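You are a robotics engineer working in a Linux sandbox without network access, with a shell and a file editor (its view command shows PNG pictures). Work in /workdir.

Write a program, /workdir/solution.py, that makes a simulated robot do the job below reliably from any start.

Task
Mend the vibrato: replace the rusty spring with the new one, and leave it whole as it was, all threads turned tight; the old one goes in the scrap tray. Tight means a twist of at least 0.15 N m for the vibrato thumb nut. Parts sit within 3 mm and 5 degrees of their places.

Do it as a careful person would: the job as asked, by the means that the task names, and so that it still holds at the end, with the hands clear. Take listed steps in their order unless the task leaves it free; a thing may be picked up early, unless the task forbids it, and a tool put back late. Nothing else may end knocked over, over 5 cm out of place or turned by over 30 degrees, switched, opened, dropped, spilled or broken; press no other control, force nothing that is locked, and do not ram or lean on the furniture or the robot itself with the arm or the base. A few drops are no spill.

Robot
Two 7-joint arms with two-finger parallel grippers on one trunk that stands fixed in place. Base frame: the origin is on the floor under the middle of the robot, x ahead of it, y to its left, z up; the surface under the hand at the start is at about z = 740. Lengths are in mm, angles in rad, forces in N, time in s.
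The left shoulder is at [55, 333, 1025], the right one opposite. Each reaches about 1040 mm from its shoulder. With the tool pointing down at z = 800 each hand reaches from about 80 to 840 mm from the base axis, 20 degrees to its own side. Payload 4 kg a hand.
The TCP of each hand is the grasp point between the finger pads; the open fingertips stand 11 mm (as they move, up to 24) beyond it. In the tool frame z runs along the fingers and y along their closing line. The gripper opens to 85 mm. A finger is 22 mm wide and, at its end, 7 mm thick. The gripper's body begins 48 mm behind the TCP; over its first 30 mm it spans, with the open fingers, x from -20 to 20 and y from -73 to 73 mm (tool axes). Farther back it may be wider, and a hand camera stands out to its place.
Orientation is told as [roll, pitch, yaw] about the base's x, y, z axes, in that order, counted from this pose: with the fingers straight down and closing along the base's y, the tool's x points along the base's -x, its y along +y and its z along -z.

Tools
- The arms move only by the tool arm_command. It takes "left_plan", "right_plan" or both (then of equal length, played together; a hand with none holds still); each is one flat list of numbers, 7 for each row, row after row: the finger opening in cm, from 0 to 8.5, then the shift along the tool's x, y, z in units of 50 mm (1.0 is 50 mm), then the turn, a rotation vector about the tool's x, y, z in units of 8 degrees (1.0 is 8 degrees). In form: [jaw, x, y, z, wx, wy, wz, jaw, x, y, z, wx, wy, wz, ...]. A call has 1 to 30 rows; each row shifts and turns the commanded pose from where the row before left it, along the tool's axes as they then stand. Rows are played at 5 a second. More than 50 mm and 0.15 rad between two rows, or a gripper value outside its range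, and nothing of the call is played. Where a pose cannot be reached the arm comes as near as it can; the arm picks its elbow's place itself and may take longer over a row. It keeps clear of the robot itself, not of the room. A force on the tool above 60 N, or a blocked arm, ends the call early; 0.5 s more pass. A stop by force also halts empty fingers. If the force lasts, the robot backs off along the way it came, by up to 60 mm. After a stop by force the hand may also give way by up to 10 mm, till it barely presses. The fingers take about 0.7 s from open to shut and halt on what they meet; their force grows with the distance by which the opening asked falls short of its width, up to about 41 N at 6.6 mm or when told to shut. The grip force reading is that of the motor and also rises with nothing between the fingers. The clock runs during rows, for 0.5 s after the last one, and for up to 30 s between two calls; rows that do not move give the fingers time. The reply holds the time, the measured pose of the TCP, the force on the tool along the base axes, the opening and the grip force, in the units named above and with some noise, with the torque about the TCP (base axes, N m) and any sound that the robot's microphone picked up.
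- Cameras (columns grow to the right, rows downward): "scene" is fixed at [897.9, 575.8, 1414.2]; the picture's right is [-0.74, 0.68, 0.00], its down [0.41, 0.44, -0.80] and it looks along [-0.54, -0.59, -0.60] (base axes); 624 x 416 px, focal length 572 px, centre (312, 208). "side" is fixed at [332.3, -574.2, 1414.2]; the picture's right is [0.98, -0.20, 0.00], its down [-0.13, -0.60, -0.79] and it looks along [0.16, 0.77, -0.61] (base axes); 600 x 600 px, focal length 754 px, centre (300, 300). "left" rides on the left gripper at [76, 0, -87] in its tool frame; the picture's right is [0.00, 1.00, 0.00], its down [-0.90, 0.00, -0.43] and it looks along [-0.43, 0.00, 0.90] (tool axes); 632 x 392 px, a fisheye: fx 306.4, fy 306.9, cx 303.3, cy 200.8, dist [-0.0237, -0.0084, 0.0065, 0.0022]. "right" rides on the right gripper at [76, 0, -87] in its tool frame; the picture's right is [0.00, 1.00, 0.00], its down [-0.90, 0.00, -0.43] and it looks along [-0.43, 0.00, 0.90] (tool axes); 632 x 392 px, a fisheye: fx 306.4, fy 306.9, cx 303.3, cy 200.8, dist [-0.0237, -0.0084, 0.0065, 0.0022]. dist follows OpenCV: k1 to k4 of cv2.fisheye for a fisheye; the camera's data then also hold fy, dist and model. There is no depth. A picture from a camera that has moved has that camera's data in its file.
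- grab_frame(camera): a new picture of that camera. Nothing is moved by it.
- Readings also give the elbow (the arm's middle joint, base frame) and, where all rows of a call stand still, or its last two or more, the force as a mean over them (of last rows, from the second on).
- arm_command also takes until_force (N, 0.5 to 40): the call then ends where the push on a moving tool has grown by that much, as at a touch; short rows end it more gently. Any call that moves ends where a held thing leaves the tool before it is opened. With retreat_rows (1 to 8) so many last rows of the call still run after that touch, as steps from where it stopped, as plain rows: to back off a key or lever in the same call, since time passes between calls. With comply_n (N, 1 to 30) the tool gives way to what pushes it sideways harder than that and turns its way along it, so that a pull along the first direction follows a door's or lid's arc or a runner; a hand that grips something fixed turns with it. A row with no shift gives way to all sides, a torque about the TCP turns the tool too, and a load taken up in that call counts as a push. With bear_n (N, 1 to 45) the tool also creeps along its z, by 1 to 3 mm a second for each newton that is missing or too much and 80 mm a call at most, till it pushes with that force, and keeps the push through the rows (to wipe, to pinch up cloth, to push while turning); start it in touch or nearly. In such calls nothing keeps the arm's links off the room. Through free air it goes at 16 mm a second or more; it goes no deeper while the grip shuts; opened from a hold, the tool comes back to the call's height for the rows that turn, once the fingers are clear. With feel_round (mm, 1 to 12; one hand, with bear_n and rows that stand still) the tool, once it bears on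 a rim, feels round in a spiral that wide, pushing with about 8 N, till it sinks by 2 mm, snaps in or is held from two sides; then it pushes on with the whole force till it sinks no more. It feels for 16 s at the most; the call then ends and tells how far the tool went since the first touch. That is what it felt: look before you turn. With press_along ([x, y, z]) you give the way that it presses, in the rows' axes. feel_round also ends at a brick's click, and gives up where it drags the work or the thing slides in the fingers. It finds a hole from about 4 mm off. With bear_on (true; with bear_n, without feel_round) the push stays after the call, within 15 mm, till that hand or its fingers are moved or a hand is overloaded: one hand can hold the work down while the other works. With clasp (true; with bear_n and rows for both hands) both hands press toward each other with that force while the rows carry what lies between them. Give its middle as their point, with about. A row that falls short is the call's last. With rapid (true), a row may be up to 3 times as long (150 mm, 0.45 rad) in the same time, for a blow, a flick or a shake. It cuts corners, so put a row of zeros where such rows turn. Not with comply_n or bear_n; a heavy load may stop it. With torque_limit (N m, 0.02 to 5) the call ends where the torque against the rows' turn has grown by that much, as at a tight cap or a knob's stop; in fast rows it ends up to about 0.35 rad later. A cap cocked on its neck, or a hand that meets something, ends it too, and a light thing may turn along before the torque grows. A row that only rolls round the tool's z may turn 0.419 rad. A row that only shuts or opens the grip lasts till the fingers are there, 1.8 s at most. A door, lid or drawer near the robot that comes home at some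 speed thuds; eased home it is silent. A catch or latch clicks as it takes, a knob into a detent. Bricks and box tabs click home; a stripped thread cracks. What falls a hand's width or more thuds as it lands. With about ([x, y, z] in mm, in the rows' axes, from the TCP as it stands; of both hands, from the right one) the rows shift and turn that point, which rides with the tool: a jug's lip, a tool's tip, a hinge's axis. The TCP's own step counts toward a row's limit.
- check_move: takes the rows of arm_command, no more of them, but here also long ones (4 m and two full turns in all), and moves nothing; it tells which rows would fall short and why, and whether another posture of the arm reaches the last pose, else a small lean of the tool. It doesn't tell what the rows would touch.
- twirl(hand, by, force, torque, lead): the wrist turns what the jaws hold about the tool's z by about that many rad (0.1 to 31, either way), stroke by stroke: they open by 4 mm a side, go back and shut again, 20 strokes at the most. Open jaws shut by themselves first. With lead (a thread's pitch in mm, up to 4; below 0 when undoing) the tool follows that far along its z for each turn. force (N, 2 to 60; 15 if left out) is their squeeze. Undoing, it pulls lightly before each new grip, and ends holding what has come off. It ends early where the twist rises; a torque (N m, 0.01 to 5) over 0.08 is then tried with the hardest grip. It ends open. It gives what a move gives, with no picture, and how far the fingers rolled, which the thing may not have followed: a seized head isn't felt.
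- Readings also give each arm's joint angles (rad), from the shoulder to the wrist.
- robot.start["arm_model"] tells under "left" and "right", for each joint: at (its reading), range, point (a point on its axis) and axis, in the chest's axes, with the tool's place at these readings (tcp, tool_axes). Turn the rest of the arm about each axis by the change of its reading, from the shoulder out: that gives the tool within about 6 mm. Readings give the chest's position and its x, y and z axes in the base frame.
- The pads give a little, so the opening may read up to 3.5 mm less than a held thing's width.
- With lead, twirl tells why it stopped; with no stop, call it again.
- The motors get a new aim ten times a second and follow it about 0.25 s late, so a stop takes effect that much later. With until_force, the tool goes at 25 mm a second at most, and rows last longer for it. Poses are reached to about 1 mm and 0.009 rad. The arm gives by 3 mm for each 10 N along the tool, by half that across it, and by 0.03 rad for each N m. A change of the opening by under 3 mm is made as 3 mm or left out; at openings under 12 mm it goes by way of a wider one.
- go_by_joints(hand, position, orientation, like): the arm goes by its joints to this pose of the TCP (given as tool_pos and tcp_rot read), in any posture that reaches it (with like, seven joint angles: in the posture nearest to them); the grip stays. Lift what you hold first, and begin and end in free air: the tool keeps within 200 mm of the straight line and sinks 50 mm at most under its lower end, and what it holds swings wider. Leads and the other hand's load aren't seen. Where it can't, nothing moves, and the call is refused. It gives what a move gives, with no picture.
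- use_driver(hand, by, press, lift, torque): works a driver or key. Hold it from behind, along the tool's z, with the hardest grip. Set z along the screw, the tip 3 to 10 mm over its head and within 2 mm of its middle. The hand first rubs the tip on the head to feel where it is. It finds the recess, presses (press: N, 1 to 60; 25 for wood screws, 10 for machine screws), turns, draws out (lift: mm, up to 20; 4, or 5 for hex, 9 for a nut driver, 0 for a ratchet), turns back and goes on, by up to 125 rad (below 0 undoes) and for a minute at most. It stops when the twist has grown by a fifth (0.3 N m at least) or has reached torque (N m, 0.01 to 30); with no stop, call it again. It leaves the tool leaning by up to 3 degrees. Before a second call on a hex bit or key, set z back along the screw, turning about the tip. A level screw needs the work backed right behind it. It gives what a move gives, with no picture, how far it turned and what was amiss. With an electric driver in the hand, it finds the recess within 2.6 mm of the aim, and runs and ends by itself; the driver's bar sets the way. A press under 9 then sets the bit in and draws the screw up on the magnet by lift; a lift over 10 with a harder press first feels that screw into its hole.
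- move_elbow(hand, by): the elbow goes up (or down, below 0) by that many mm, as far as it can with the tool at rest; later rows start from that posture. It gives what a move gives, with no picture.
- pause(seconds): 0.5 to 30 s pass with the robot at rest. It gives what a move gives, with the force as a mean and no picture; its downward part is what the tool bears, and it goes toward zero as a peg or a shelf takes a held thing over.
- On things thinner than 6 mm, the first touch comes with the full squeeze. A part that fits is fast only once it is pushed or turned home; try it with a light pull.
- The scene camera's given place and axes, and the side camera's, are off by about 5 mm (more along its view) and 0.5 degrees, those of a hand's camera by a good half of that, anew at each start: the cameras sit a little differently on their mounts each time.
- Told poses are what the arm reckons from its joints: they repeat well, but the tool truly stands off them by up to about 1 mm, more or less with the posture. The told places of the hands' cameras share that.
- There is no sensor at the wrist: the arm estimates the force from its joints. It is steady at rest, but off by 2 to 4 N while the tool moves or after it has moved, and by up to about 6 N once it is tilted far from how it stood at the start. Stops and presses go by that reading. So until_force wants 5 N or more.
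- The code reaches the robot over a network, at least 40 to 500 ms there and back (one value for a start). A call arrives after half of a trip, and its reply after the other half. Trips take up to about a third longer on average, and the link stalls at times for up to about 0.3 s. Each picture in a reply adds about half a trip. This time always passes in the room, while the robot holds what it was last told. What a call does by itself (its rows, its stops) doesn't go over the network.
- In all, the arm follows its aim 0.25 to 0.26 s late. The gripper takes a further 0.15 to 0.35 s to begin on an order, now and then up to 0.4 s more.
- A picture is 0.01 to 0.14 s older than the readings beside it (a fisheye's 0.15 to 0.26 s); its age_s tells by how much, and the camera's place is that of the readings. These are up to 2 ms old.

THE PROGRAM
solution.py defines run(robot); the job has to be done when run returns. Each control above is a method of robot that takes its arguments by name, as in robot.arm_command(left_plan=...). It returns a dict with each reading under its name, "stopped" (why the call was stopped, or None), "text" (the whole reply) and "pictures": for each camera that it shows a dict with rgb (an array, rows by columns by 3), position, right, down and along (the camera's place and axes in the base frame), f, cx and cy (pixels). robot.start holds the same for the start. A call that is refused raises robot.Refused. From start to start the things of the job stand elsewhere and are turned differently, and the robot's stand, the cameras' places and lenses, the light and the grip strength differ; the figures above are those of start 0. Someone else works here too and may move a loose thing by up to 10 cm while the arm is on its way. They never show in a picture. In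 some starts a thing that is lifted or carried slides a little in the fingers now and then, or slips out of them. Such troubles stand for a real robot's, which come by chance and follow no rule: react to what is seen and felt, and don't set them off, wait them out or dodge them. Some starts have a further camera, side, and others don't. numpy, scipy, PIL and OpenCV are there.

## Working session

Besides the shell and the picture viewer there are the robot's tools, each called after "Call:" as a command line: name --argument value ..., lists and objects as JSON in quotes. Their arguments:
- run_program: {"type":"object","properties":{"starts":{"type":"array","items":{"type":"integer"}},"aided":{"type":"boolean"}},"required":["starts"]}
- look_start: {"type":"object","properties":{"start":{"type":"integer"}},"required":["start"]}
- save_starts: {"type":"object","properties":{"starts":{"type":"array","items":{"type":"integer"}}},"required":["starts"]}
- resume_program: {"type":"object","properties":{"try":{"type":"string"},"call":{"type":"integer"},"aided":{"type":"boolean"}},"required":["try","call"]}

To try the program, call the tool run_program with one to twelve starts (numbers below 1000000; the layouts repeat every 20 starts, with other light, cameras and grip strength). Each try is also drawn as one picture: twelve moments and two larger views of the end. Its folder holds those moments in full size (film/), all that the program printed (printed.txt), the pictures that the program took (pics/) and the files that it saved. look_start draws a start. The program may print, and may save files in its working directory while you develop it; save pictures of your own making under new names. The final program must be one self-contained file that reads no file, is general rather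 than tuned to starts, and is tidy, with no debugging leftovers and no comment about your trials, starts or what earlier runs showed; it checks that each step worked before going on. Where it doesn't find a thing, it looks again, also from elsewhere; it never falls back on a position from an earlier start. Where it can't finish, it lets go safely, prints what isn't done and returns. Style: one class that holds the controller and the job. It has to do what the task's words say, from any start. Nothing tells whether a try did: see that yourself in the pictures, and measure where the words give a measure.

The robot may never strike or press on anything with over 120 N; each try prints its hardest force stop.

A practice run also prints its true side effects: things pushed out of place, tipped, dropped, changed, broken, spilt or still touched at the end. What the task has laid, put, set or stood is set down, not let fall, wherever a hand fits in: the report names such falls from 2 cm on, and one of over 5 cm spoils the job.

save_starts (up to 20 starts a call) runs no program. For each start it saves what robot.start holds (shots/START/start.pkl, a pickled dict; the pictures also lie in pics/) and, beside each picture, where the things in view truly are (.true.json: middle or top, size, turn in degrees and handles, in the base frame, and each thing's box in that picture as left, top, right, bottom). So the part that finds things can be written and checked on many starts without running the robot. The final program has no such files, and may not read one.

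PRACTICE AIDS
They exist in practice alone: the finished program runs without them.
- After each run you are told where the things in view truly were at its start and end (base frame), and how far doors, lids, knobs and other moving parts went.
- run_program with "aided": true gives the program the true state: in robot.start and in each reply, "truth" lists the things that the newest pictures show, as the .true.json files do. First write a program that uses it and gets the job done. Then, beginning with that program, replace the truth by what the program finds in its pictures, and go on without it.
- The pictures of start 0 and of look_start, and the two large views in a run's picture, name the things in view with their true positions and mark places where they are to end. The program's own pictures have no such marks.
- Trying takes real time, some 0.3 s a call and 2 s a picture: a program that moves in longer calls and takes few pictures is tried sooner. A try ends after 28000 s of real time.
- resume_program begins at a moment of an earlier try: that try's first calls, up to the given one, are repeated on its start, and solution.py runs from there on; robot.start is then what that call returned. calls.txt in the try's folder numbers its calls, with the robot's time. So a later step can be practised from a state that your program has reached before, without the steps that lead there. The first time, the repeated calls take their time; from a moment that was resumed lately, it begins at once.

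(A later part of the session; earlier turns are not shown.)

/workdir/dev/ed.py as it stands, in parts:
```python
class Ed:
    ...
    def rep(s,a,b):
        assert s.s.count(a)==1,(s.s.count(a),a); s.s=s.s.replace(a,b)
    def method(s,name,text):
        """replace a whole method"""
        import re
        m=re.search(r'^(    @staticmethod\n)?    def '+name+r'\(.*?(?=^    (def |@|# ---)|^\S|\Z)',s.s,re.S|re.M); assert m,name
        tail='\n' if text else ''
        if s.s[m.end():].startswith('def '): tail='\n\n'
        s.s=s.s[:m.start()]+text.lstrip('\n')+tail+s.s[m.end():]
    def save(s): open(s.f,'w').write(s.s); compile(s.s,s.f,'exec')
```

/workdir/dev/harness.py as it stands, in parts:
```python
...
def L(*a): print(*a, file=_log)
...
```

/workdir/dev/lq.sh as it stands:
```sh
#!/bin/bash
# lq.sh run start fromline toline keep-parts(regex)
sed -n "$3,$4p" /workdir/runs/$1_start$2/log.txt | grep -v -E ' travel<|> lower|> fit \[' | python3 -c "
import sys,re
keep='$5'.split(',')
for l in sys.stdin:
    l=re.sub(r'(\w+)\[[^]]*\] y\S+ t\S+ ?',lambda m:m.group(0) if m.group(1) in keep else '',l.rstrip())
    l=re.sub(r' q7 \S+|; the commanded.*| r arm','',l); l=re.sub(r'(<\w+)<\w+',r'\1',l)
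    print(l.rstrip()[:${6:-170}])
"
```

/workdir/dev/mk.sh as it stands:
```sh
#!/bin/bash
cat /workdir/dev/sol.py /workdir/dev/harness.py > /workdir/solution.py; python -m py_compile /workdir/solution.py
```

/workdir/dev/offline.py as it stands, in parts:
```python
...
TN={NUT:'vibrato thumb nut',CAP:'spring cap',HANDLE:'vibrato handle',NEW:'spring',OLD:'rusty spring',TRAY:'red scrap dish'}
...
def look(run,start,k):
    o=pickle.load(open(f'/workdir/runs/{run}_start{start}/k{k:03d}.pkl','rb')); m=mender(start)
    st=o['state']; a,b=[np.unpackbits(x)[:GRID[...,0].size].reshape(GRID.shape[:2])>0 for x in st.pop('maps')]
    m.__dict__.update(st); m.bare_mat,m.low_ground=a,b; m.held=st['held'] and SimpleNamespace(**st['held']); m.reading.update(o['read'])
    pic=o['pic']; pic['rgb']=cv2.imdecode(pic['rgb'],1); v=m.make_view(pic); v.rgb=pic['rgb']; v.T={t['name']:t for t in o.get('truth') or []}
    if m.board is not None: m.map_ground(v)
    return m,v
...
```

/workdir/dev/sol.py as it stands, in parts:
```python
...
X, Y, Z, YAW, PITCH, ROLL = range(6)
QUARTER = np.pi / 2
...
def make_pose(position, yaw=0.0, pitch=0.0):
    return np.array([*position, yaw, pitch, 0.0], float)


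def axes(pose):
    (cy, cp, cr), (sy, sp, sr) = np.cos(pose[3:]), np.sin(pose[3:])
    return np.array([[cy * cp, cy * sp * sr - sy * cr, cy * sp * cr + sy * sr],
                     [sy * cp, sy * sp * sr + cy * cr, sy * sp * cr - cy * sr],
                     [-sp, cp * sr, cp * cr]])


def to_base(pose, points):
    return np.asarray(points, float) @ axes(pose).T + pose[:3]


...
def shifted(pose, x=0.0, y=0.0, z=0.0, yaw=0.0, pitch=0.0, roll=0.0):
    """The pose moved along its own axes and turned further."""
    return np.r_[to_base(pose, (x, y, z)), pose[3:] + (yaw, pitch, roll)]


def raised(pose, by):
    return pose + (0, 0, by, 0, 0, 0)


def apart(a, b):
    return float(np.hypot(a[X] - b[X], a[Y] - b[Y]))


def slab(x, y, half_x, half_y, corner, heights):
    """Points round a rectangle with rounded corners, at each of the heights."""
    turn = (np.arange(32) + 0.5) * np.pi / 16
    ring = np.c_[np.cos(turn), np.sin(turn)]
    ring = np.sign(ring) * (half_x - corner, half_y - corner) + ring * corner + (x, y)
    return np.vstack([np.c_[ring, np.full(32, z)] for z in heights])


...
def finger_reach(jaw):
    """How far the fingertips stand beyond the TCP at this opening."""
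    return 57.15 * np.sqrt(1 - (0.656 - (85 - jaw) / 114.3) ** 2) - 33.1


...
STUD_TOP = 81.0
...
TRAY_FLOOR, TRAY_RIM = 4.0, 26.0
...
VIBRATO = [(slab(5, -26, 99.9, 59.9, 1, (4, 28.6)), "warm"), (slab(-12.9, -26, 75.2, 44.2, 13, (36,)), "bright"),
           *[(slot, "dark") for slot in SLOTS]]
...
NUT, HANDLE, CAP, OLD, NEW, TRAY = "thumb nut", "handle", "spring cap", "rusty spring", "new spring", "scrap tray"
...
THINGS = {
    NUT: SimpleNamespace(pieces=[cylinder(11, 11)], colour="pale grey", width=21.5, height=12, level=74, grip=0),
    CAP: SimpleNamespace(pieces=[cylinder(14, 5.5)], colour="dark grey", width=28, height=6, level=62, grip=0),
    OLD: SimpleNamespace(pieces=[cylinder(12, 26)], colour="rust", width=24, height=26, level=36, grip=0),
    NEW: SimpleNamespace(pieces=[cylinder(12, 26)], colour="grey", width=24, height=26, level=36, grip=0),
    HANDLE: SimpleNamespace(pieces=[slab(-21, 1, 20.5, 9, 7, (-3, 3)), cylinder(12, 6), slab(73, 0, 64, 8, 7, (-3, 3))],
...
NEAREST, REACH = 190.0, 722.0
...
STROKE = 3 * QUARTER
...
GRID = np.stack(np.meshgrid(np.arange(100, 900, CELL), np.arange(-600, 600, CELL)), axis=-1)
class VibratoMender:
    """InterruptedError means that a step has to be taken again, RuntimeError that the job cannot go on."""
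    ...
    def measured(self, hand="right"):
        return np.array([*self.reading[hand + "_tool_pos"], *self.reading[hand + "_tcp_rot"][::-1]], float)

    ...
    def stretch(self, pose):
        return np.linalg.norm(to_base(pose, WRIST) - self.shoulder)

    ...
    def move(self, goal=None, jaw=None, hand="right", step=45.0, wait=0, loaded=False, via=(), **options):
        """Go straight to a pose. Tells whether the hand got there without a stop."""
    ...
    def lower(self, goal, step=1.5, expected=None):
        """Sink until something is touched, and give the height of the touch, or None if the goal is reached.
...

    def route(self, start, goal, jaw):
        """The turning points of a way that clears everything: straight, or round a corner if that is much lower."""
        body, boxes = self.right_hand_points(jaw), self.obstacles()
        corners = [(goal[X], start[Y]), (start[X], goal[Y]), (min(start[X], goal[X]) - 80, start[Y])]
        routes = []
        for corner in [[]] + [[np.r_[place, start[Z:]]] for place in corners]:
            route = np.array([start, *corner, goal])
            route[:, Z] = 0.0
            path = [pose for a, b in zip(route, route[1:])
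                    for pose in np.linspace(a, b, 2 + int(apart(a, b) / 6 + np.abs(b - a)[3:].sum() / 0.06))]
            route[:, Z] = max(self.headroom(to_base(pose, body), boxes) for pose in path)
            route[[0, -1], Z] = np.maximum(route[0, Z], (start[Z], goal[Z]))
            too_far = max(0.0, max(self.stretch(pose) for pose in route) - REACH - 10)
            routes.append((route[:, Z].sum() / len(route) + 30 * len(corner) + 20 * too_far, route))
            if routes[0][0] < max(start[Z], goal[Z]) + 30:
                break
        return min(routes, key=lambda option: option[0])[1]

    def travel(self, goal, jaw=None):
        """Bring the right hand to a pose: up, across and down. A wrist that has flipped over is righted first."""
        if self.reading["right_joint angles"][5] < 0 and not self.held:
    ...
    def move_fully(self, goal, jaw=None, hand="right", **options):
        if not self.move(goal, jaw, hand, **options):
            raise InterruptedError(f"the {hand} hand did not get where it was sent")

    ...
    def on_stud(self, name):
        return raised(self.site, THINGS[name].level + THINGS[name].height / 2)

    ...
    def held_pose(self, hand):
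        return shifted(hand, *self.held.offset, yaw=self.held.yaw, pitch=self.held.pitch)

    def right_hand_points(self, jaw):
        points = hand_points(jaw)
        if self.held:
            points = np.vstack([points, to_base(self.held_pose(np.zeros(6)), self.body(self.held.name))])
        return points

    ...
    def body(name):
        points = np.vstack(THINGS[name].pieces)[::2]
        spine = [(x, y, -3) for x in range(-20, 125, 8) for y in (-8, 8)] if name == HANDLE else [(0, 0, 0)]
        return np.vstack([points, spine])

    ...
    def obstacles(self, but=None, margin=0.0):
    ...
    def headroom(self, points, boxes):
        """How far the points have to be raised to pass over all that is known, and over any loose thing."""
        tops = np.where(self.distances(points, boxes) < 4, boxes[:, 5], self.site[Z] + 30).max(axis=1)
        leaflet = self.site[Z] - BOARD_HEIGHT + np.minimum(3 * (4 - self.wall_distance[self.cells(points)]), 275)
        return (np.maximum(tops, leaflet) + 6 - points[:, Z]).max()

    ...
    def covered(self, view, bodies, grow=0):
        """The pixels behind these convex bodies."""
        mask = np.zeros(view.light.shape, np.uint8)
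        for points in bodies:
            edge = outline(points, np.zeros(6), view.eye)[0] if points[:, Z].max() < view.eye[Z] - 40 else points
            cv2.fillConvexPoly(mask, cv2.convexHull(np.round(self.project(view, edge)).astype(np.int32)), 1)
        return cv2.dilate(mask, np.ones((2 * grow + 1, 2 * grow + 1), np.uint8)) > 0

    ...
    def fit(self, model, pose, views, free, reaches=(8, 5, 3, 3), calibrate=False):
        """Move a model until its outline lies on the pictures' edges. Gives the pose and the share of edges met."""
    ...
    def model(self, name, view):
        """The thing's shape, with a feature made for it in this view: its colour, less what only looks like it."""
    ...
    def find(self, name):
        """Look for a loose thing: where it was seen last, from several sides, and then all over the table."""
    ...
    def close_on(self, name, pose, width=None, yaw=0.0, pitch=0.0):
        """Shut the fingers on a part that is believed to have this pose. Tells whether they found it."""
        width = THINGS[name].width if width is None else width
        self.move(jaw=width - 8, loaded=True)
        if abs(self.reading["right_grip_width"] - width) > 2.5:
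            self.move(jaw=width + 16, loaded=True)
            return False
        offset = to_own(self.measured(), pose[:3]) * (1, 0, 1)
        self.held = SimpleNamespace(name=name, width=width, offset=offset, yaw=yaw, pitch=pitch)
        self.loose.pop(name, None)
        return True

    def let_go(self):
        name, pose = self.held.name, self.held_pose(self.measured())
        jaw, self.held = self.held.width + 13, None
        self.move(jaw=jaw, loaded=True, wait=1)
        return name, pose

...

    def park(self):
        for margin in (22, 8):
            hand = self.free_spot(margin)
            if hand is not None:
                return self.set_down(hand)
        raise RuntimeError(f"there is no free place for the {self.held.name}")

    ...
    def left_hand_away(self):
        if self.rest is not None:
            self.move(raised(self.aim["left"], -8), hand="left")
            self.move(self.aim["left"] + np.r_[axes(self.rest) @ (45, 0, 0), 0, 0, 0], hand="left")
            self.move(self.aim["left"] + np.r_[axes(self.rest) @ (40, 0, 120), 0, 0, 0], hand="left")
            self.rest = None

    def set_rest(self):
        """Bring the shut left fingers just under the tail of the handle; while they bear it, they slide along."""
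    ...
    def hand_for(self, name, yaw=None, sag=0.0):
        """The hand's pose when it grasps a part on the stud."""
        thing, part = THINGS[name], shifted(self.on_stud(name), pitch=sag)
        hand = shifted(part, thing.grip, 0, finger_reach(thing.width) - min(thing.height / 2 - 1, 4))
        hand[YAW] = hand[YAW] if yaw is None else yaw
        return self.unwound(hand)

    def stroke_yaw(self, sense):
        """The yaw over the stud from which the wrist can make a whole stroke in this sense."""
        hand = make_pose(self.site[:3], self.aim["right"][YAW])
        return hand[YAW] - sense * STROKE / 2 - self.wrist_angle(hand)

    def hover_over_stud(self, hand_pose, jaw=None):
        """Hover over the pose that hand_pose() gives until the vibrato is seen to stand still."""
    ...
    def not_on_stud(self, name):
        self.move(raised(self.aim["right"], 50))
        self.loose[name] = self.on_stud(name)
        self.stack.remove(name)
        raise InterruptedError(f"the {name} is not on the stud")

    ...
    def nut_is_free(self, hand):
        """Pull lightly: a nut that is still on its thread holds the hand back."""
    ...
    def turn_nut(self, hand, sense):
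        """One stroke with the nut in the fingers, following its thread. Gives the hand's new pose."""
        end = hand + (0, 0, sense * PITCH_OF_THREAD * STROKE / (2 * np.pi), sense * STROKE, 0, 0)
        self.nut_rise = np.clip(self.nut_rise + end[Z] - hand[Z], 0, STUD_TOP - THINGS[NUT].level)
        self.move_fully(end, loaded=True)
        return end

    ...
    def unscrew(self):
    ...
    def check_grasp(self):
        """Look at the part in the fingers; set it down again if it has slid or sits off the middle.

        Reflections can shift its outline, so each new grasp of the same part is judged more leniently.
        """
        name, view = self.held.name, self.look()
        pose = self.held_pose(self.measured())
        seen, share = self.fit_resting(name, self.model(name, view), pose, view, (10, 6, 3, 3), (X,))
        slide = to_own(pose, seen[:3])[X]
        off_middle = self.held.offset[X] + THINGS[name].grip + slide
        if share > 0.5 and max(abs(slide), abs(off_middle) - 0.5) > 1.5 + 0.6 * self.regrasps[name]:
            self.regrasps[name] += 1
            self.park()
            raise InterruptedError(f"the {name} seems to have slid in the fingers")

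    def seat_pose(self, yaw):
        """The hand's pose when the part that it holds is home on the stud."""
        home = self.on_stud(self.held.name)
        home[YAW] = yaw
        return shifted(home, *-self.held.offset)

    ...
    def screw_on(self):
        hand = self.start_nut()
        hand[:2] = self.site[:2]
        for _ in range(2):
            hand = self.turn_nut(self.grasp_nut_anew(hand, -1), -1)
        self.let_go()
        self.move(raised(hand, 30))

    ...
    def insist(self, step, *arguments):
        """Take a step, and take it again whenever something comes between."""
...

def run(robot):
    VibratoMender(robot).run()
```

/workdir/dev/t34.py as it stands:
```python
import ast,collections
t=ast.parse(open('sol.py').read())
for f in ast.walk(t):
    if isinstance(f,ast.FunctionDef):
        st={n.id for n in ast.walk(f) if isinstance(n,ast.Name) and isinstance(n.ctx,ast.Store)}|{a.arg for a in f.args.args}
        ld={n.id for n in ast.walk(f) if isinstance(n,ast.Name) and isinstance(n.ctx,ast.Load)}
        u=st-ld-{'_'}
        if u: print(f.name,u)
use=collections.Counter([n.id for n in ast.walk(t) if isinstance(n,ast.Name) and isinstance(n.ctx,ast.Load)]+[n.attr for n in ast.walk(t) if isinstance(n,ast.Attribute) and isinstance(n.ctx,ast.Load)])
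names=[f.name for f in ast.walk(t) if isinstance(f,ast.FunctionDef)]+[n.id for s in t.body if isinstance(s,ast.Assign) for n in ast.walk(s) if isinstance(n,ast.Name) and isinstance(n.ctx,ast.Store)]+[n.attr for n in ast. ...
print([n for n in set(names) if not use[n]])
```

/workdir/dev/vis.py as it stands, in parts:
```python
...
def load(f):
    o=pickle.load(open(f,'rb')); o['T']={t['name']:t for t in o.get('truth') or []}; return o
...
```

View /tmp/a.png

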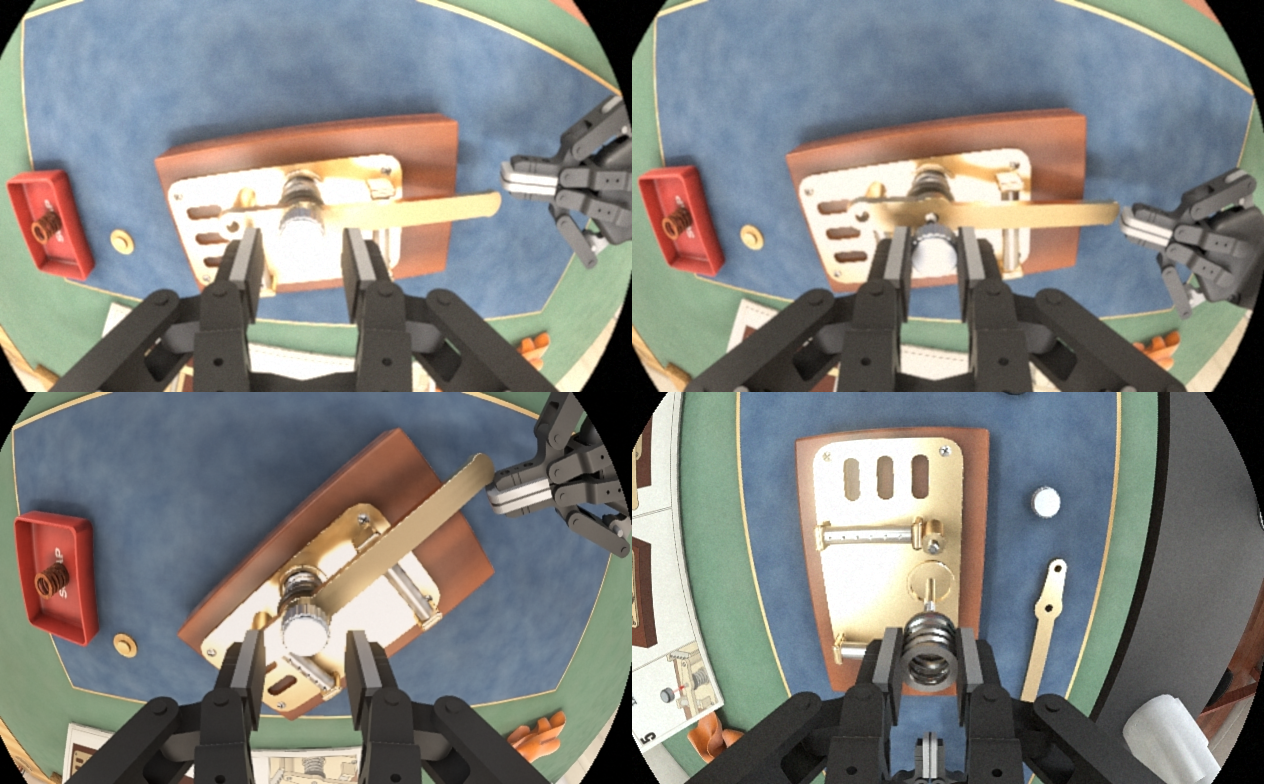

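```bash
cd /workdir/dev; cp sol.py sol_025.py; cat > /tmp/e1.py <<'EOF'
from ed import Ed
e=Ed()
e.method("nut_is_free", '''    def nut_is_free(self, hand):
        """Pull lightly: a nut that is still on its thread holds the hand back."""
        before = self.measured()[Z]
        for lift in (2.5, 6.0):
            self.move(raised(hand, lift), wait=2, loaded=True)
            lags = self.measured()[Z] < min(before + 0.85 * lift - 0.2, hand[Z] + lift - 0.8)
            if lags or self.reading["right_wrist_force"][Z] < -PULL:
                self.move(hand, loaded=True)
                return False
        return True
''')
e.rep("TOUCH = 6.0\n", "TOUCH, PULL = 6.0, 5.2\n")
e.rep('''        self.nut_rise = np.clip(self.nut_rise + end[Z] - hand[Z], 0, STUD_TOP - THINGS[NUT].level)
''','''        self.nut_rise = np.clip(self.nut_rise + end[Z] - hand[Z], 0, THREAD_LENGTH)
''')
e.rep("                self.nut_rise = STUD_TOP - THINGS[NUT].level\n", "                self.nut_rise = THREAD_LENGTH\n")
e.rep("PITCH_OF_THREAD = 1.0\n", "THREAD_LENGTH, THREAD_PITCH = 7.0, 1.0\n")
e.s=e.s.replace("PITCH_OF_THREAD","THREAD_PITCH")
e.method("grasp_nut_anew", '''    def close_on_nut(self, hand):
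        return self.close_on(NUT, raised(hand, 4 - finger_reach(THINGS[NUT].width)))
''')
e.method("unscrew", '''    def unscrew(self):
        """Turn the nut up stroke by stroke; near the end of its thread, try after each whether it lifts off."""
        hand = self.hover_over_stud(lambda: self.hand_for(NUT, self.stroke_yaw(1)), THINGS[NUT].width + 14)
        hand = raised(hand, self.nut_rise)
        self.lower(hand, step=4, expected=hand[Z] + 0.5)
        if not self.close_on_nut(hand):
            self.not_on_stud(NUT)
        for _ in range(18):
            hand = self.turn_nut(hand, 1)
            if self.nut_rise > THREAD_LENGTH - 2 and self.nut_is_free(hand):
                self.stack.remove(NUT)
                return
            self.let_go()
            hand = shifted(hand, yaw=-STROKE)
            self.move_fully(hand)
            if not self.close_on_nut(hand):
                raise InterruptedError("the nut is not between the fingers")
        raise RuntimeError("the nut does not come off")
''')
e.method("start_nut", "")
e.method("screw_on", '''    def screw_on(self):
        """Set the nut on the stud and turn it until it has taken the thread."""
        self.check_grasp()
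        for aside in (0, 0, 1.2, -1.2):
            hand = shifted(self.hover_over_stud(lambda: self.seat_pose(self.stroke_yaw(-1))), aside, 0, THREAD_LENGTH)
            self.move_fully(raised(hand, 5), step=4)
            touch = self.lower(raised(hand, -6), step=1.0, expected=hand[Z] - 1)
            if touch is None:
                break
            hand[Z] = touch - 1
            self.stack.append(NUT)
            self.nut_rise = THREAD_LENGTH
            hand = self.turn_nut(hand, -1)
            if not self.nut_is_free(hand):
                self.let_go()
                self.move(raised(hand, 30))
                return
            self.move(hand, loaded=True)
            self.turn_nut(hand, 1)
            self.stack.remove(NUT)
        self.move_fully(raised(self.aim["right"], 12))
        self.park()
        raise InterruptedError("the nut would not take the thread")
''')
e.rep('''        if proud > 2:
            raise RuntimeError(f"the nut is tight but stands {proud:.0f} mm too high")
''','''        if proud > 2:
            self.nut_rise = proud
            for name, deliver in ((NUT, self.park), (HANDLE, self.park), (HANDLE, self.put_on), (NUT, self.screw_on)):
                self.insist(self.bring, name, deliver)
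            raise InterruptedError(f"the nut came tight {proud:.0f} mm too high, so the handle was put on anew")
''')
e.rep('''            self.move(raised(hand, 40))
            self.bare_mat[np.linalg.norm(GRID - hand[:2], axis=-1) < 30] = False
            raise InterruptedError("there is something in the way")
''','''            self.held.offset -= (0, 0, self.measured()[Z] - hand[Z]) @ axes(hand)
            self.move(raised(hand, 40))
            self.bare_mat[np.linalg.norm(GRID - hand[:2], axis=-1) < 30] = False
            raise InterruptedError(f"the {self.held.name} has slid in the fingers, or something is in its way")
''')
e.rep('''        tray = self.find(TRAY)
        part = to_base(self.held_pose(np.zeros(6)), self.body(OLD))
        hands = []
        for yaw in tray[YAW] + QUARTER * np.arange(4):
            level = make_pose((0, 0, 0), yaw, self.aim["right"][PITCH])
            hand = make_pose(tray[:3] - to_base(level, self.held.offset), yaw, level[PITCH])
            hand[Z] = tray[Z] - TRAY_RIM / 2 + TRAY_FLOOR - to_base(level, part)[:, Z].min()
''','''        tray = self.loose[TRAY]
        lowest = to_base(self.held_pose(np.zeros(6)), self.body(OLD))[:, Z].min()
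        floor = raised(tray, TRAY_FLOOR - TRAY_RIM / 2)
        hands = []
        for turn in QUARTER * np.arange(4):
            hand = shifted(shifted(floor, yaw=turn), *-self.held.offset[:2], -lowest)
''')
e.rep('''        if share < 0.45 or apart(near, tray) > 6:
            raise InterruptedError("the tray is not where it was a moment ago")
''','''        if share < 0.45 or apart(near, tray) > 6:
            if apart(self.find(TRAY), tray) > 6:
                raise InterruptedError("the tray is not where it was")
''')
e.rep('''                    if self.rest is None or apart(shifted(site, 130), shifted(self.rest, 130)) < 5:
''','''                    if self.rest is not None and apart(shifted(site, 130), shifted(self.rest, 130)) < 5:
''')
e.rep('''        self.hover_over_stud(lambda: self.hand_for(NUT), 36)
        self.set_rest()
''','''        self.hover_over_stud(lambda: self.hand_for(NUT), 36)
''')
e.save()
EOF
cat ed.py; python - <<'EOF'
import sys; sys.path.insert(0,'.'); exec(open('/tmp/e1.py').read())
EOF
awk 'length>120 {print FILENAME": "FNR": "$0}' sol.py; python t34.py; grep -n -A28 'def scrap' sol.py; grep -n -B6 -A3 'def screw_on' sol.py; ./lq.sh 025 1002 278 337 new 150 | grep -v -E 'detect|plan_grasp|fit_resting|free_spot|feel_way_home<'
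```

```text
class Ed:
    def __init__(s,f='/workdir/dev/sol.py'): s.f=f; s.s=open(f).read()
    def rep(s,a,b):
        assert s.s.count(a)==1,(s.s.count(a),a); s.s=s.s.replace(a,b)
    def method(s,name,text):
        """replace a whole method"""
        import re
        m=re.search(r'^(    @staticmethod\n)?    def '+name+r'\(.*?(?=^    (def |@|# ---)|^\S|\Z)',s.s,re.S|re.M); assert m,name
        tail='\n' if text else ''
        if s.s[m.end():].startswith('def '): tail='\n\n'
        s.s=s.s[:m.start()]+text.lstrip('\n')+tail+s.s[m.end():]
    def save(s): open(s.f,'w').write(s.s); compile(s.s,s.f,'exec')
insist {'self'}
['__init__', 'ROLL']
1045:    def scrap(self):
1046-        """Set the rusty spring down in the middle of the tray."""
1047-        tray = self.loose[TRAY]
1048-        lowest = to_base(self.held_pose(np.zeros(6)), self.body(OLD))[:, Z].min()
1049-        floor = raised(tray, TRAY_FLOOR - TRAY_RIM / 2)
1050-        hands = []
1051-        for turn in QUARTER * np.arange(4):
1052-            hand = shifted(shifted(floor, yaw=turn), *-self.held.offset[:2], -lowest)
1053-            gap = self.gap(to_base(raised(hand, 1), hand_points(38)), self.obstacles())
1054-            if self.reachable(raised(hand, 40)):
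1055-                hands.append((min(gap, 8) - abs(self.unwound(hand)[YAW] - self.aim["right"][YAW]), hand))
1056-        if not hands:
1057-            raise RuntimeError("the tray is out of reach")
1058-        hand = max(hands, key=lambda option: option[0])[1]
1059-        self.travel(raised(hand, TRAY_RIM + 5))
1060-        view = self.look()
1061-        near, share = self.fit_resting(TRAY, self.model(TRAY, view), tray, view)
1062-        if share < 0.45 or apart(near, tray) > 6:
1063-            if apart(self.find(TRAY), tray) > 6:
1064-                raise InterruptedError("the tray is not where it was")
1065-        self.set_down(hand)
1066-        self.check_scrapped()
1067-
1068-    def check_scrapped(self):
1069-        tray, spring = self.find(TRAY), None
1070-        view = self.look()
1071-        for pose, _ in self.detect(OLD, view):
1072-            if (np.abs(to_own(tray, pose[:3]))[:2] < (45, 33)).all():
1073-                spring = self.loose[OLD] = pose
1230-            self.lift_off_stud(hand)
1231-            self.park()
1232-            raise InterruptedError(f"the {name} would not go home")
1233-        self.stack.append(self.let_go()[0])
1234-        self.move_fully(raised(hand, STUD_TOP - THINGS[name].level + 11))
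1235-
1236:    def screw_on(self):
1237-        """Set the nut on the stud and turn it until it has taken the thread."""
1238-        self.check_grasp()
1239-        for aside in (0, 0, 1.2, -1.2):
193 t349 lower<pick_up [734.2 95.8 766.2 | -145.5 45.0 0.1] F [-0.4, 2.5, -2.0] w 37.7
194 t351 close_on<pick_up [734.2 95.7 765.9 | -145.5 45.0 0.1] F [-0.1, 2.5, -2.0] w 23.1
   > close_on True [  0.77  -0.   -19.37]
195 t352 pick_up<fetch [734.0 94.6 778.1 | -145.5 45.0 0.1] F [0.8, 0.2, -1.1] w 23.1
196 check_move right hand would fall short: row 10, 11 (row 10: joint 4 at its end (1 is at the shoulder); short by 5.0 mm and 0.105 rad; another post
197 check_move every row is in reach
!! InterruptedError bring the right hand did not get where it was sent
200 LOOK look<check_grasp new[679, 43, 807] y173 t137
   > inhand new [ 1.32 -0.5   0.98] tilt 137
!! InterruptedError bring the right hand did not get where it was sent
202 LOOK look<check_grasp new[677, 42, 832] y173 t137
   > inhand new [ 1.52 -0.17  0.39] tilt 137
205 LOOK look<check_vibrato new[522, 157, 866] y115 t135
   > inhand new [1.37 0.24 0.16] tilt 135
206 t365 put_on<_run_code [520.6 155.3 870.2 | 89.6 -0.3 0.5] F [0.0, -1.4, -0.1] w 23.1
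207 t366 lower<feel_way_home [520.7 155.5 870.1 | 89.6 -0.3 0.5] F [0.1, -1.1, -0.1] w 23.1 STOP stopped in row 4 (right hand): the force on the tool 
208 t368 lower<feel_way_home [520.9 155.6 870.1 | 89.6 -0.3 0.5] F [0.3, -1.4, -0.5] w 23.1 STOP stopped in row 5 (right hand): the force on the tool 
210 t374 lower<feel_way_home [519.1 158.5 848.7 | 89.7 -0.6 0.4] F [0.4, 3.9, -1.5] w 23.1 STOP stopped in row 18 (right hand): the force on the tool 
211 t376 lower<feel_way_home [519.1 158.3 848.6 | 89.8 -0.9 0.3] F [0.5, 3.6, -1.8] w 23.1 STOP stopped in row 6 (right hand): the force on the tool c
   > feel_way_home new spring False offset [-1.75  1.96 27.58]
228 t407 lift_off_stud<put_on [516.0 155.6 873.1 | 89.4 -0.2 0.1] F [-0.7, 0.7, -1.6] w 23.1
229 check_move every row is in reach
233 t414 lower<set_down [628.6 17.7 778.1 | 89.5 -45.1 0.1] F [-0.8, -1.6, -3.2] w 23.1 STOP stopped in row 9 (right hand): the force on the tool chan
234 t415 let_go<set_down [628.6 17.7 778.1 | 89.5 -45.0 0.2] F [-0.4, -1.2, -3.7] w 37.1
235 t417 set_down<park [628.5 17.6 812.0 | 89.3 -45.3 0.3] F [-0.1, -0.3, -3.1] w 37.1
!! InterruptedError bring the new spring would not go home
```

```bash
cd /workdir/dev; sed -n 284,296p ../runs/025_start1002/log.txt | grep -v LOOK | cut -c1-330; grep -n -A3 '^19[89]\|^201' ../runs/025_start1002/calls.txt | cut -c1-200 | head
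```

```text
197 check_move every row is in reach
   > free_spot [635.9 -6.2 778.8 | 89.4 -45.0 0.0]
198 t353 travel<set_down<park r arm [734.3 94.8 825.4 | -145.4 44.9 0.1] F [2.4, 2.0, -2.8] w 23.1 q7 -0.305     
199 t356 travel<set_down<park r arm [681.0 41.1 825.3 | 148.8 -1.9 -0.3] F [-0.7, 0.4, -0.8] w 23.1 q7 -1.072  SHORT   
!! InterruptedError bring the right hand did not get where it was sent
   > inhand new [ 1.32 -0.5   0.98] tilt 137
   > fit_resting new spring [679.8 41.9 806.0 | 148.8 43.1 -0.3] -> [678.9 42.5 806.0 | 148.8 43.1 -0.3] 0.79
201 t358 travel<hover_over_stud<put_on r arm [679.2 40.2 850.9 | 148.8 -1.6 -0.7] F [1.8, 0.0, -0.6] w 23.1 q7 -1.072  SHORT   
!! InterruptedError bring the right hand did not get where it was sent
   > inhand new [ 1.52 -0.17  0.39] tilt 137
   > fit_resting new spring [678.2 41.1 831.6 | 148.8 43.4 -0.7] -> [677.3 41.6 831.6 | 148.8 43.4 -0.7] 0.80
198:198 352.9 s arm_command
199:199 356.2 s arm_command
200-200 356.3 s grab_frame
201:201 358.1 s arm_command
202-202 358.2 s grab_frame
203-203 360.6 s arm_command
204-204 363.1 s arm_command
```

```bash
cd /workdir/dev; cat > /tmp/e1.py <<'EOF'
from ed import Ed
e=Ed()
e.method("route", '''    def route(self, start, goal, jaw):
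        """The turning points of a way that clears everything: straight, or round a corner if that is much better."""
        def along(points):
            return [pose for a, b in zip(points, points[1:])
                    for pose in np.linspace(a, b, 2 + int(apart(a, b) / 6 + np.abs(b - a)[3:].sum() / 0.06))]

        body, boxes = self.right_hand_points(jaw), self.obstacles()
        corners = [(goal[X], start[Y]), (start[X], goal[Y]), (min(start[X], goal[X]) - 80, start[Y])]
        routes = []
        for corner in [[]] + [[np.r_[place, start[Z:]]] for place in corners]:
            route = np.array([start, *corner, goal])
            route[:, Z] = 0.0
            route[:, Z] = max(self.headroom(to_base(pose, body), boxes) for pose in along(route))
            route[[0, -1], Z] = np.maximum(route[0, Z], (start[Z], goal[Z]))
            too_far = max(0.0, max(self.stretch(pose) for pose in along(route)) - REACH - 10)
            routes.append((route[:, Z].mean() + 30 * len(corner) + 20 * too_far, route))
            if routes[0][0] < max(start[Z], goal[Z]) + 30:
                break
        return min(routes, key=lambda option: option[0])[1]
''')
e.rep("self.held = SimpleNamespace(name=name, width=width, offset=offset, yaw=yaw, pitch=pitch)",
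      "self.held = SimpleNamespace(name=name, width=width, offset=offset, yaw=yaw, pitch=pitch, to_be_parked=False)")
e.rep('''    def park(self):
''','''    def park(self):
        self.held.to_be_parked = True
''')
e.rep('''        if share > 0.5 and max(abs(slide), abs(off_middle) - 0.5) > 1.5 + 0.6 * self.regrasps[name]:
            self.regrasps[name] += 1
            self.park()
            raise InterruptedError(f"the {name} seems to have slid in the fingers")
''','''        has_slid = share > 0.5 and max(abs(slide), abs(off_middle) - 0.5) > 1.5 + 0.6 * self.regrasps[name]
        if has_slid or self.held.to_be_parked:
            self.regrasps[name] += bool(has_slid)
            self.park()
            raise InterruptedError(f"the {name} did not sit well in the fingers")
''')
e.rep('''        if share < 0.45 or apart(near, tray) > 6:
            if apart(self.find(TRAY), tray) > 6:
                raise InterruptedError("the tray is not where it was")
''','''        if (share < 0.45 or apart(near, tray) > 6) and apart(self.find(TRAY), tray) > 6:
            raise InterruptedError("the tray is not where it was")
''')
e.save()
h=Ed('/workdir/dev/harness.py')
h.rep('''

def run(robot):''','''_SAG = False
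_put_on, _take_off = VibratoMender.put_on, VibratoMender.take_off
def put_on(self):
    name = self.held.name; _put_on(self)
    if _SAG and name == HANDLE and not hasattr(self, 'sagged'):
        self.sagged = self.aim['left'].copy(); L('!! INJECTED sag')
        self.move(self.aim['left'] + np.r_[axes(self.site) @ (45, 0, 0), 0, 0, 0], hand='left')
def take_off(self, name):
    _take_off(self, name)
    if name == HANDLE and getattr(self, 'sagged', None) is not None:
        self.sagged = None; self.left_hand_away()
VibratoMender.put_on, VibratoMender.take_off = put_on, take_off


def run(robot):''')
h.save()
EOF
python - <<'EOF'
import sys; sys.path.insert(0,'.'); exec(open('/tmp/e1.py').read())
EOF
awk 'length>120 {print FILENAME": "FNR": "$0}' sol.py; python t34.py; sed -i 's/^_DROPS = .*/_DROPS = 0/; s/^_SAG = .*/_SAG = True/' harness.py; ./mk.sh
```

```text
insist {'self'}
['ROLL', '__init__']
```

Call:
run_program --starts '[1004,1006,1012,1013]' --aided true

```text
start 1004: the program ran to its end; ended at 528 s after 215 calls; force stops 0; side effects: none; picture: runs/026_start1004/film.png
truly, at the start (base frame, mm): spring middle [532.0, -49.0, 766.0], turned -172.0 degrees; spring cap middle [420.0, 105.0, 818.0], turned -90.0 degrees; vibrato handle middle [420.0, 153.0, 824.0], turned -90.0 degrees; vibrato thumb nut middle [420.0, 105.0, 833.0], turned -90.0 degrees; rusty spring middle [420.0, 105.0, 802.0], turned -90.0 degrees; scrap tray top [485.0, -150.0, 757.0], turned -175.0 degrees; red scrap dish middle [485.0, -150.0, 766.0], turned -175.0 degrees; spring vibrato middle [446.0, 110.0, 793.0], turned -90.0 degrees; vibrato work board middle [426.0, 135.0, 750.0], turned -90.0 degrees; vibrato leaflet middle [727.0, 82.0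, 873.0], turned -99.0 degrees; flannel middle [715.0, 433.0, 760.0], its own corners [[710.0, 536.0, 741.0], [649.0, 426.0, 742.0], [720.0, 309.0, 754.0], [785.0, 530.0, 741.0]], 30% lying open
truly, at the end (base frame, mm): spring middle [418.0, 103.0, 802.0], turned -171.0 degrees; spring cap middle [417.0, 104.0, 818.0], turned -125.0 degrees; vibrato handle middle [459.0, 127.0, 824.0], turned -151.0 degrees; vibrato thumb nut middle [417.0, 103.0, 833.0], turned 38.0 degrees; rusty spring middle [486.0, -149.0, 770.0], turned -84.0 degrees; scrap tray top [485.0, -150.0, 757.0], turned -175.0 degrees; spring vibrato middle [443.0, 109.0, 793.0], turned -90.0 degrees; vibrato work board middle [426.0, 135.0, 750.0], turned -90.0 degrees; red scrap dish middle [485.0, -150.0, 766.0], turned -175.0 degrees; vibrato leaflet middle [727.0, 82.0, 873.0], turned -99.0 degrees; flannel middle [715.0, 433.0, 760.0], its own corners [[710.0, 536.0, 741.0], [649.0, 426.0, 742.0], [720.0, 309.0, 754.0], [785.0, 530.0, 741.0]], 30% lying open
The vibrato is mended.

start 1006: the program ran to its end; ended at 646 s after 260 calls; force stops 0; side effects: none; picture: runs/026_start1006/film.png
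truly, at the start (base frame, mm): spring middle [601.0, -85.0, 766.0], turned -21.0 degrees; spring cap middle [470.0, 105.0, 818.0], turned -90.0 degrees; vibrato handle middle [470.0, 153.0, 824.0], turned -90.0 degrees; vibrato thumb nut middle [470.0, 105.0, 833.0], turned -90.0 degrees; rusty spring middle [470.0, 105.0, 802.0], turned -90.0 degrees; scrap tray top [474.0, -117.0, 757.0], turned 168.0 degrees; red scrap dish middle [474.0, -117.0, 766.0], turned 168.0 degrees; spring vibrato middle [496.0, 110.0, 793.0], turned -90.0 degrees; vibrato work board middle [476.0, 135.0, 750.0], turned -90.0 degrees
truly, at the end (base frame, mm): spring middle [468.0, 100.0, 802.0], turned -7.0 degrees; spring cap middle [468.0, 101.0, 818.0], turned -108.0 degrees; vibrato handle middle [496.0, 139.0, 824.0], turned -127.0 degrees; vibrato thumb nut middle [468.0, 100.0, 833.0], turned 37.0 degrees; rusty spring middle [476.0, -118.0, 770.0], turned -102.0 degrees; scrap tray top [474.0, -117.0, 757.0], turned 168.0 degrees; spring vibrato middle [494.0, 106.0, 793.0], turned -89.0 degrees; vibrato work board middle [476.0, 135.0, 750.0], turned -90.0 degrees; red scrap dish middle [474.0, -117.0, 766.0], turned 168.0 degrees; flannel middle [765.0, 434.0, 760.0], its own corners [[760.0, 536.0, 741.0], [699.0, 426.0, 742.0], [770.0, 310.0, 754.0], [835.0, 530.0, 741.0]], 30% lying open; vibrato leaflet middle [800.0, -25.0, 873.0], turned -86.0 degrees
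Trying again: the thumb nut slipped out of the fingers.
Trying again: the nut would not take the thread.
The vibrato is mended.

start 1012: the program ran to its end; ended at 539 s after 231 calls; force stops 0; side effects: none; picture: runs/026_start1012/film.png
truly, at the start (base frame, mm): spring middle [573.0, -104.0, 766.0], turned -144.0 degrees; spring cap middle [420.0, 5.0, 818.0], turned -90.0 degrees; vibrato handle middle [420.0, 53.0, 824.0], turned -90.0 degrees; vibrato thumb nut middle [420.0, 5.0, 833.0], turned -90.0 degrees; rusty spring middle [420.0, 5.0, 802.0], turned -90.0 degrees; scrap tray top [407.0, -170.0, 757.0], turned -171.0 degrees; red scrap dish middle [407.0, -170.0, 766.0], turned -171.0 degrees; spring vibrato middle [446.0, 10.0, 793.0], turned -90.0 degrees; vibrato work board middle [426.0, 35.0, 750.0], turned -90.0 degrees; vibrato leaflet middle [771.0, -143.0, 873.0], turned -82.0 degrees; flannel middle [715.0, 334.0, 760.0], its own corners [[710.0, 436.0, 741.0], [649.0, 326.0, 742.0], [720.0, 209.0, 754.0], [785.0, 430.0, 741.0]], 30% lying open
truly, at the end (base frame, mm): spring middle [416.0, 4.0, 802.0], turned -161.0 degrees; spring cap middle [415.0, 4.0, 818.0], turned -90.0 degrees; vibrato handle middle [416.0, 52.0, 824.0], turned -90.0 degrees; vibrato thumb nut middle [416.0, 4.0, 833.0], turned 173.0 degrees; rusty spring middle [407.0, -171.0, 770.0], turned -81.0 degrees; scrap tray top [407.0, -170.0, 757.0], turned -171.0 degrees; spring vibrato middle [442.0, 9.0, 793.0], turned -90.0 degrees; vibrato work board middle [426.0, 35.0, 750.0], turned -90.0 degrees; red scrap dish middle [407.0, -170.0, 766.0], turned -171.0 degrees; flannel middle [715.0, 334.0, 760.0], its own corners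 [[710.0, 436.0, 741.0], [649.0, 326.0, 742.0], [720.0, 209.0, 754.0], [785.0, 430.0, 741.0]], 30% lying open; vibrato leaflet middle [771.0, -143.0, 873.0], turned -82.0 degrees
Trying again: the new spring did not sit well in the fingers.
Trying again: the handle did not sit well in the fingers.
The vibrato is mended.

start 1013: the program ran to its end; ended at 749 s after 345 calls; force stops 0; side effects: none; picture: runs/026_start1013/film.png
truly, at the start (base frame, mm): spring middle [521.0, -195.0, 766.0], turned 137.0 degrees; spring cap middle [420.0, -45.0, 818.0], turned -90.0 degrees; vibrato handle middle [420.0, 3.0, 824.0], turned -90.0 degrees; vibrato thumb nut middle [420.0, -45.0, 833.0], turned -90.0 degrees; rusty spring middle [420.0, -45.0, 802.0], turned -90.0 degrees; scrap tray top [393.0, -210.0, 757.0], turned 162.0 degrees; spring vibrato middle [446.0, -40.0, 793.0], turned -90.0 degrees; red scrap dish middle [393.0, -210.0, 766.0], turned 162.0 degrees; vibrato work board middle [426.0, -15.0, 750.0], turned -90.0 degrees; vibrato leaflet middle [720.0, -201.0, 873.0], turned -82.0 degrees; flannel middle [715.0, 284.0, 760.0], its own corners [[710.0, 386.0, 741.0], [649.0, 276.0, 742.0], [720.0, 159.0, 754.0], [785.0, 380.0, 741.0]], 30% lying open
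truly, at the end (base frame, mm): spring middle [415.0, -47.0, 802.0], turned 150.0 degrees; spring cap middle [415.0, -46.0, 818.0], turned -92.0 degrees; vibrato handle middle [420.0, 1.0, 824.0], turned -96.0 degrees; vibrato thumb nut middle [415.0, -46.0, 833.0], turned 24.0 degrees; rusty spring middle [392.0, -210.0, 770.0], turned -108.0 degrees; scrap tray top [393.0, -210.0, 757.0], turned 162.0 degrees; spring vibrato middle [441.0, -41.0, 793.0], turned -90.0 degrees; vibrato work board middle [426.0, -15.0, 750.0], turned -90.0 degrees; red scrap dish middle [393.0, -210.0, 766.0], turned 162.0 degrees; flannel middle [715.0, 284.0, 760.0], its own corners [[710.0, 386.0, 741.0], [649.0, 276.0, 742.0], [720.0, 159.0, 754.0], [785.0, 380.0, 741.0]], 30% lying open; vibrato leaflet middle [720.0, -201.0, 873.0], turned -82.0 degrees; care kit work board middle [466.0, -185.0, 576.0], turned -90.0 degrees
Trying again: the handle slipped out of the fingers.
Trying again: there is no room to grasp the handle.
Trying again: the handle would not go home.
Trying again: the handle would not go home.
The vibrato is mended.
```

```bash
cd /workdir/dev; export OMP_NUM_THREADS=1; cat > t39.py <<'EOF'
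from offline import *
import re
A=[]
for d in sorted(glob.glob('/workdir/runs/0[12][04567]_start*')):
    run,s=re.search(r'(\d+)_start(\d+)',d).groups()
    L=open(d+'/log.txt').read().split('\n')
    ks=[int(l.split()[0]) for i,l in enumerate(L) if 'LOOK look<check_vibrato' in l and any('lower<tighten' in x for x in L[i+1:i+4])]
    for k in ks[-1:]:
        m,v=look(run,int(s),k); t=v.T.get(TN[HANDLE])
        m.site,sh=m.fit(VIBRATO,m.site,[v],(X,Y,YAW)); m.model(HANDLE,v)
        r=[]
        for turn in (0,-7,7,30):
            tail=to_base(shifted(m.on_stud(HANDLE),yaw=np.radians(turn)),slab(100,0,22,2,1,(3,)))
            px=v.features[HANDLE][m.covered(v,[tail])]; r.append(np.nansum(px)/(np.isfinite(px).sum()+1))
        A.append(r)
        if r[0]<85 or max(r[1:])>30: print(run,s,k,np.round(r),t and (t['yaw'],t['tilt']),v.T[ 'spring vibrato']['yaw'])
A=np.array(A); print(len(A),np.percentile(A,(0,5,50,95,100),axis=0))
EOF
python t39.py; grep -n '!!' ../runs/026_start10{06,12,13}/log.txt | cut -c1-130
```

```text
016 60 222 [100.   0.  31.   1.] (-91.0, 1) -92.0
020 61 257 [100.   0.  30.   1.] (-90.0, 1) -91.0
025 1004 405 [100.  32.   1.   1.] (-85.0, 12) -77.0
025 1008 249 [100.   2.  40.   1.] (-88.0, 1) -89.0
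025 1037 288 [100.   0.  54.   1.] (-87.0, 1) -89.0
026 1004 201 [0. 0. 0. 1.] (-122.0, 13) -90.0
026 1012 216 [ 1.  1. 80.  1.] (-89.0, 13) -90.0
026 1013 330 [  5.   1. 100.   1.] (-90.0, 167) -90.0
47 [[ 0.    0.    0.    0.6 ]
 [31.42  0.    0.32  0.63]
 [99.69  1.46  7.97  0.91]
 [99.74 17.38 49.94  2.3 ]
 [99.79 31.61 99.75  3.94]]
../runs/026_start1006/log.txt:108:!! InterruptedError bring the thumb nut slipped out of the fingers
../runs/026_start1006/log.txt:291:!! INJECTED sag
../runs/026_start1006/log.txt:327:!! InterruptedError bring the nut would not take the thread
../runs/026_start1012/log.txt:183:!! InterruptedError bring the new spring did not sit well in the fingers
../runs/026_start1012/log.txt:265:!! InterruptedError bring the handle did not sit well in the fingers
../runs/026_start1012/log.txt:295:!! INJECTED sag
../runs/026_start1013/log.txt:112:!! InterruptedError bring the handle slipped out of the fingers
../runs/026_start1013/log.txt:122:!! InterruptedError plan_grasp there is no room to grasp the handle
../runs/026_start1013/log.txt:368:!! InterruptedError bring the handle would not go home
../runs/026_start1013/log.txt:422:!! InterruptedError bring the handle would not go home
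../runs/026_start1013/log.txt:465:!! INJECTED sag
```

```bash
cd /workdir/dev; cat > t40.py <<'EOF'
import re,glob
for f in sorted(glob.glob('/workdir/runs/0[12]*_start*/log.txt')):
    T=open(f).read(); n=f.split('/')[3]
    out=[]
    for p,nm in(('handle','handle'),('cap','spring cap'),('new','new spring')):
        t=[int(x) for x in re.findall(p+r'\[[^]]*\] y\S+ t(\d+)',T)]
        slips=len(re.findall('the '+nm+' slipped',T)); inj=len(re.findall('INJECTED drop '+nm,T))
        if t and (slips and p=='handle' or t[-1]>90): out.append(f'{p} slips {slips} (inj {inj}) final tilt {t[-1]}')
    if out: print(n,out)
EOF
python t40.py; ./lq.sh 026 1013 106 150 handle 190; python - <<'EOF'
import json,glob
d=json.load(open(glob.glob('/workdir/shots/0/pics/*right*.true.json')[0]))
for t in (d if isinstance(d,list) else d.get('things',d)):
    if 'handle' in t['name'] or 'cap' in t['name']: print(t)
EOF
```

```text
012_start12 ['handle slips 1 (inj 0) final tilt 1']
012_start3 ['new slips 0 (inj 0) final tilt 180']
014_start43 ['handle slips 1 (inj 0) final tilt 1', 'new slips 0 (inj 0) final tilt 180']
016_start61 ['handle slips 1 (inj 1) final tilt 0']
016_start63 ['new slips 2 (inj 3) final tilt 180']
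017_start53 ['handle slips 1 (inj 1) final tilt 0']
017_start58 ['handle slips 1 (inj 1) final tilt 0']
017_start61 ['new slips 4 (inj 1) final tilt 180']
017_start64 ['handle slips 1 (inj 1) final tilt 2']
017_start65 ['handle slips 3 (inj 2) final tilt 2']
020_start64 ['handle slips 1 (inj 0) final tilt 1']
024_start1030 ['handle slips 1 (inj 1) final tilt 2']
024_start1041 ['handle slips 2 (inj 1) final tilt 1']
025_start1002 ['handle slips 1 (inj 0) final tilt 2', 'new slips 2 (inj 2) final tilt 180']
025_start1003 ['new slips 0 (inj 0) final tilt 180']
025_start1005 ['handle slips 1 (inj 1) final tilt 0']
025_start1037 ['handle slips 2 (inj 0) final tilt 1']
026_start1013 ['handle slips 1 (inj 0) final tilt 167']
   > close_on True [-34.38   0.   -22.91]
78 t170 lift_off_stud<take_off [420.1 -8.3 867.4 | 89.7 0.2 -0.2] F [-1.0, 0.3, -1.9] w 14.8
   > free_spot [324.0 23.4 779.2 | 90.0 0.0 0.0]
81 t175 check_still_held<travel [324.3 22.9 885.5 | 89.7 0.1 -0.2] F [-0.6, 0.5, -2.1] w 23.1
!! InterruptedError bring the handle slipped out of the fingers
83 LOOK look<look_at handle[359, 44, 756] y-78 t180
   > detect handle [368.2 -2.0 756.3 | 101.8 0.0 0.0] 0.82
88 LOOK look<look_at handle[359, 44, 756] y-78 t180
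   > detect handle [368.0 -1.6 756.3 | 101.9 0.0 0.0] 0.84
!! InterruptedError plan_grasp there is no room to grasp the handle
91 LOOK look<look_at handle[359, 44, 756] y-78 t180
   > detect handle [368.7 -2.3 756.3 | 102.0 0.0 0.0] 0.81
93 LOOK look<look_at handle[359, 44, 756] y-78 t180
   > detect handle [368.6 -2.4 756.3 | 101.8 0.0 0.0] 0.81
95 LOOK look<look_at handle[359, 44, 756] y-78 t180
   > detect handle [368.7 -2.5 756.3 | 101.9 0.0 0.0] 0.82
97 LOOK look<look_at handle[359, 44, 756] y-78 t180
100 LOOK look<look_at handle[359, 44, 756] y-78 t180
102 LOOK look<look_at handle[359, 44, 756] y-78 t180
{'name': 'spring cap', 'centre': [420.0, 155.0, 818.0], 'size': [28.0, 28.0, 6.0], 'yaw': -90.0, 'tilt': 0, 'foot_top_z': [815.0, 821.0], 'box': [502, 34, 527, 66]}
{'name': 'vibrato handle', 'centre': [420.0, 203.0, 824.0], 'size': [178.0, 24.0, 6.0], 'yaw': -90.0, 'tilt': 0, 'foot_top_z': [821.0, 827.0], 'box': [486, 30, 595, 89]}
```

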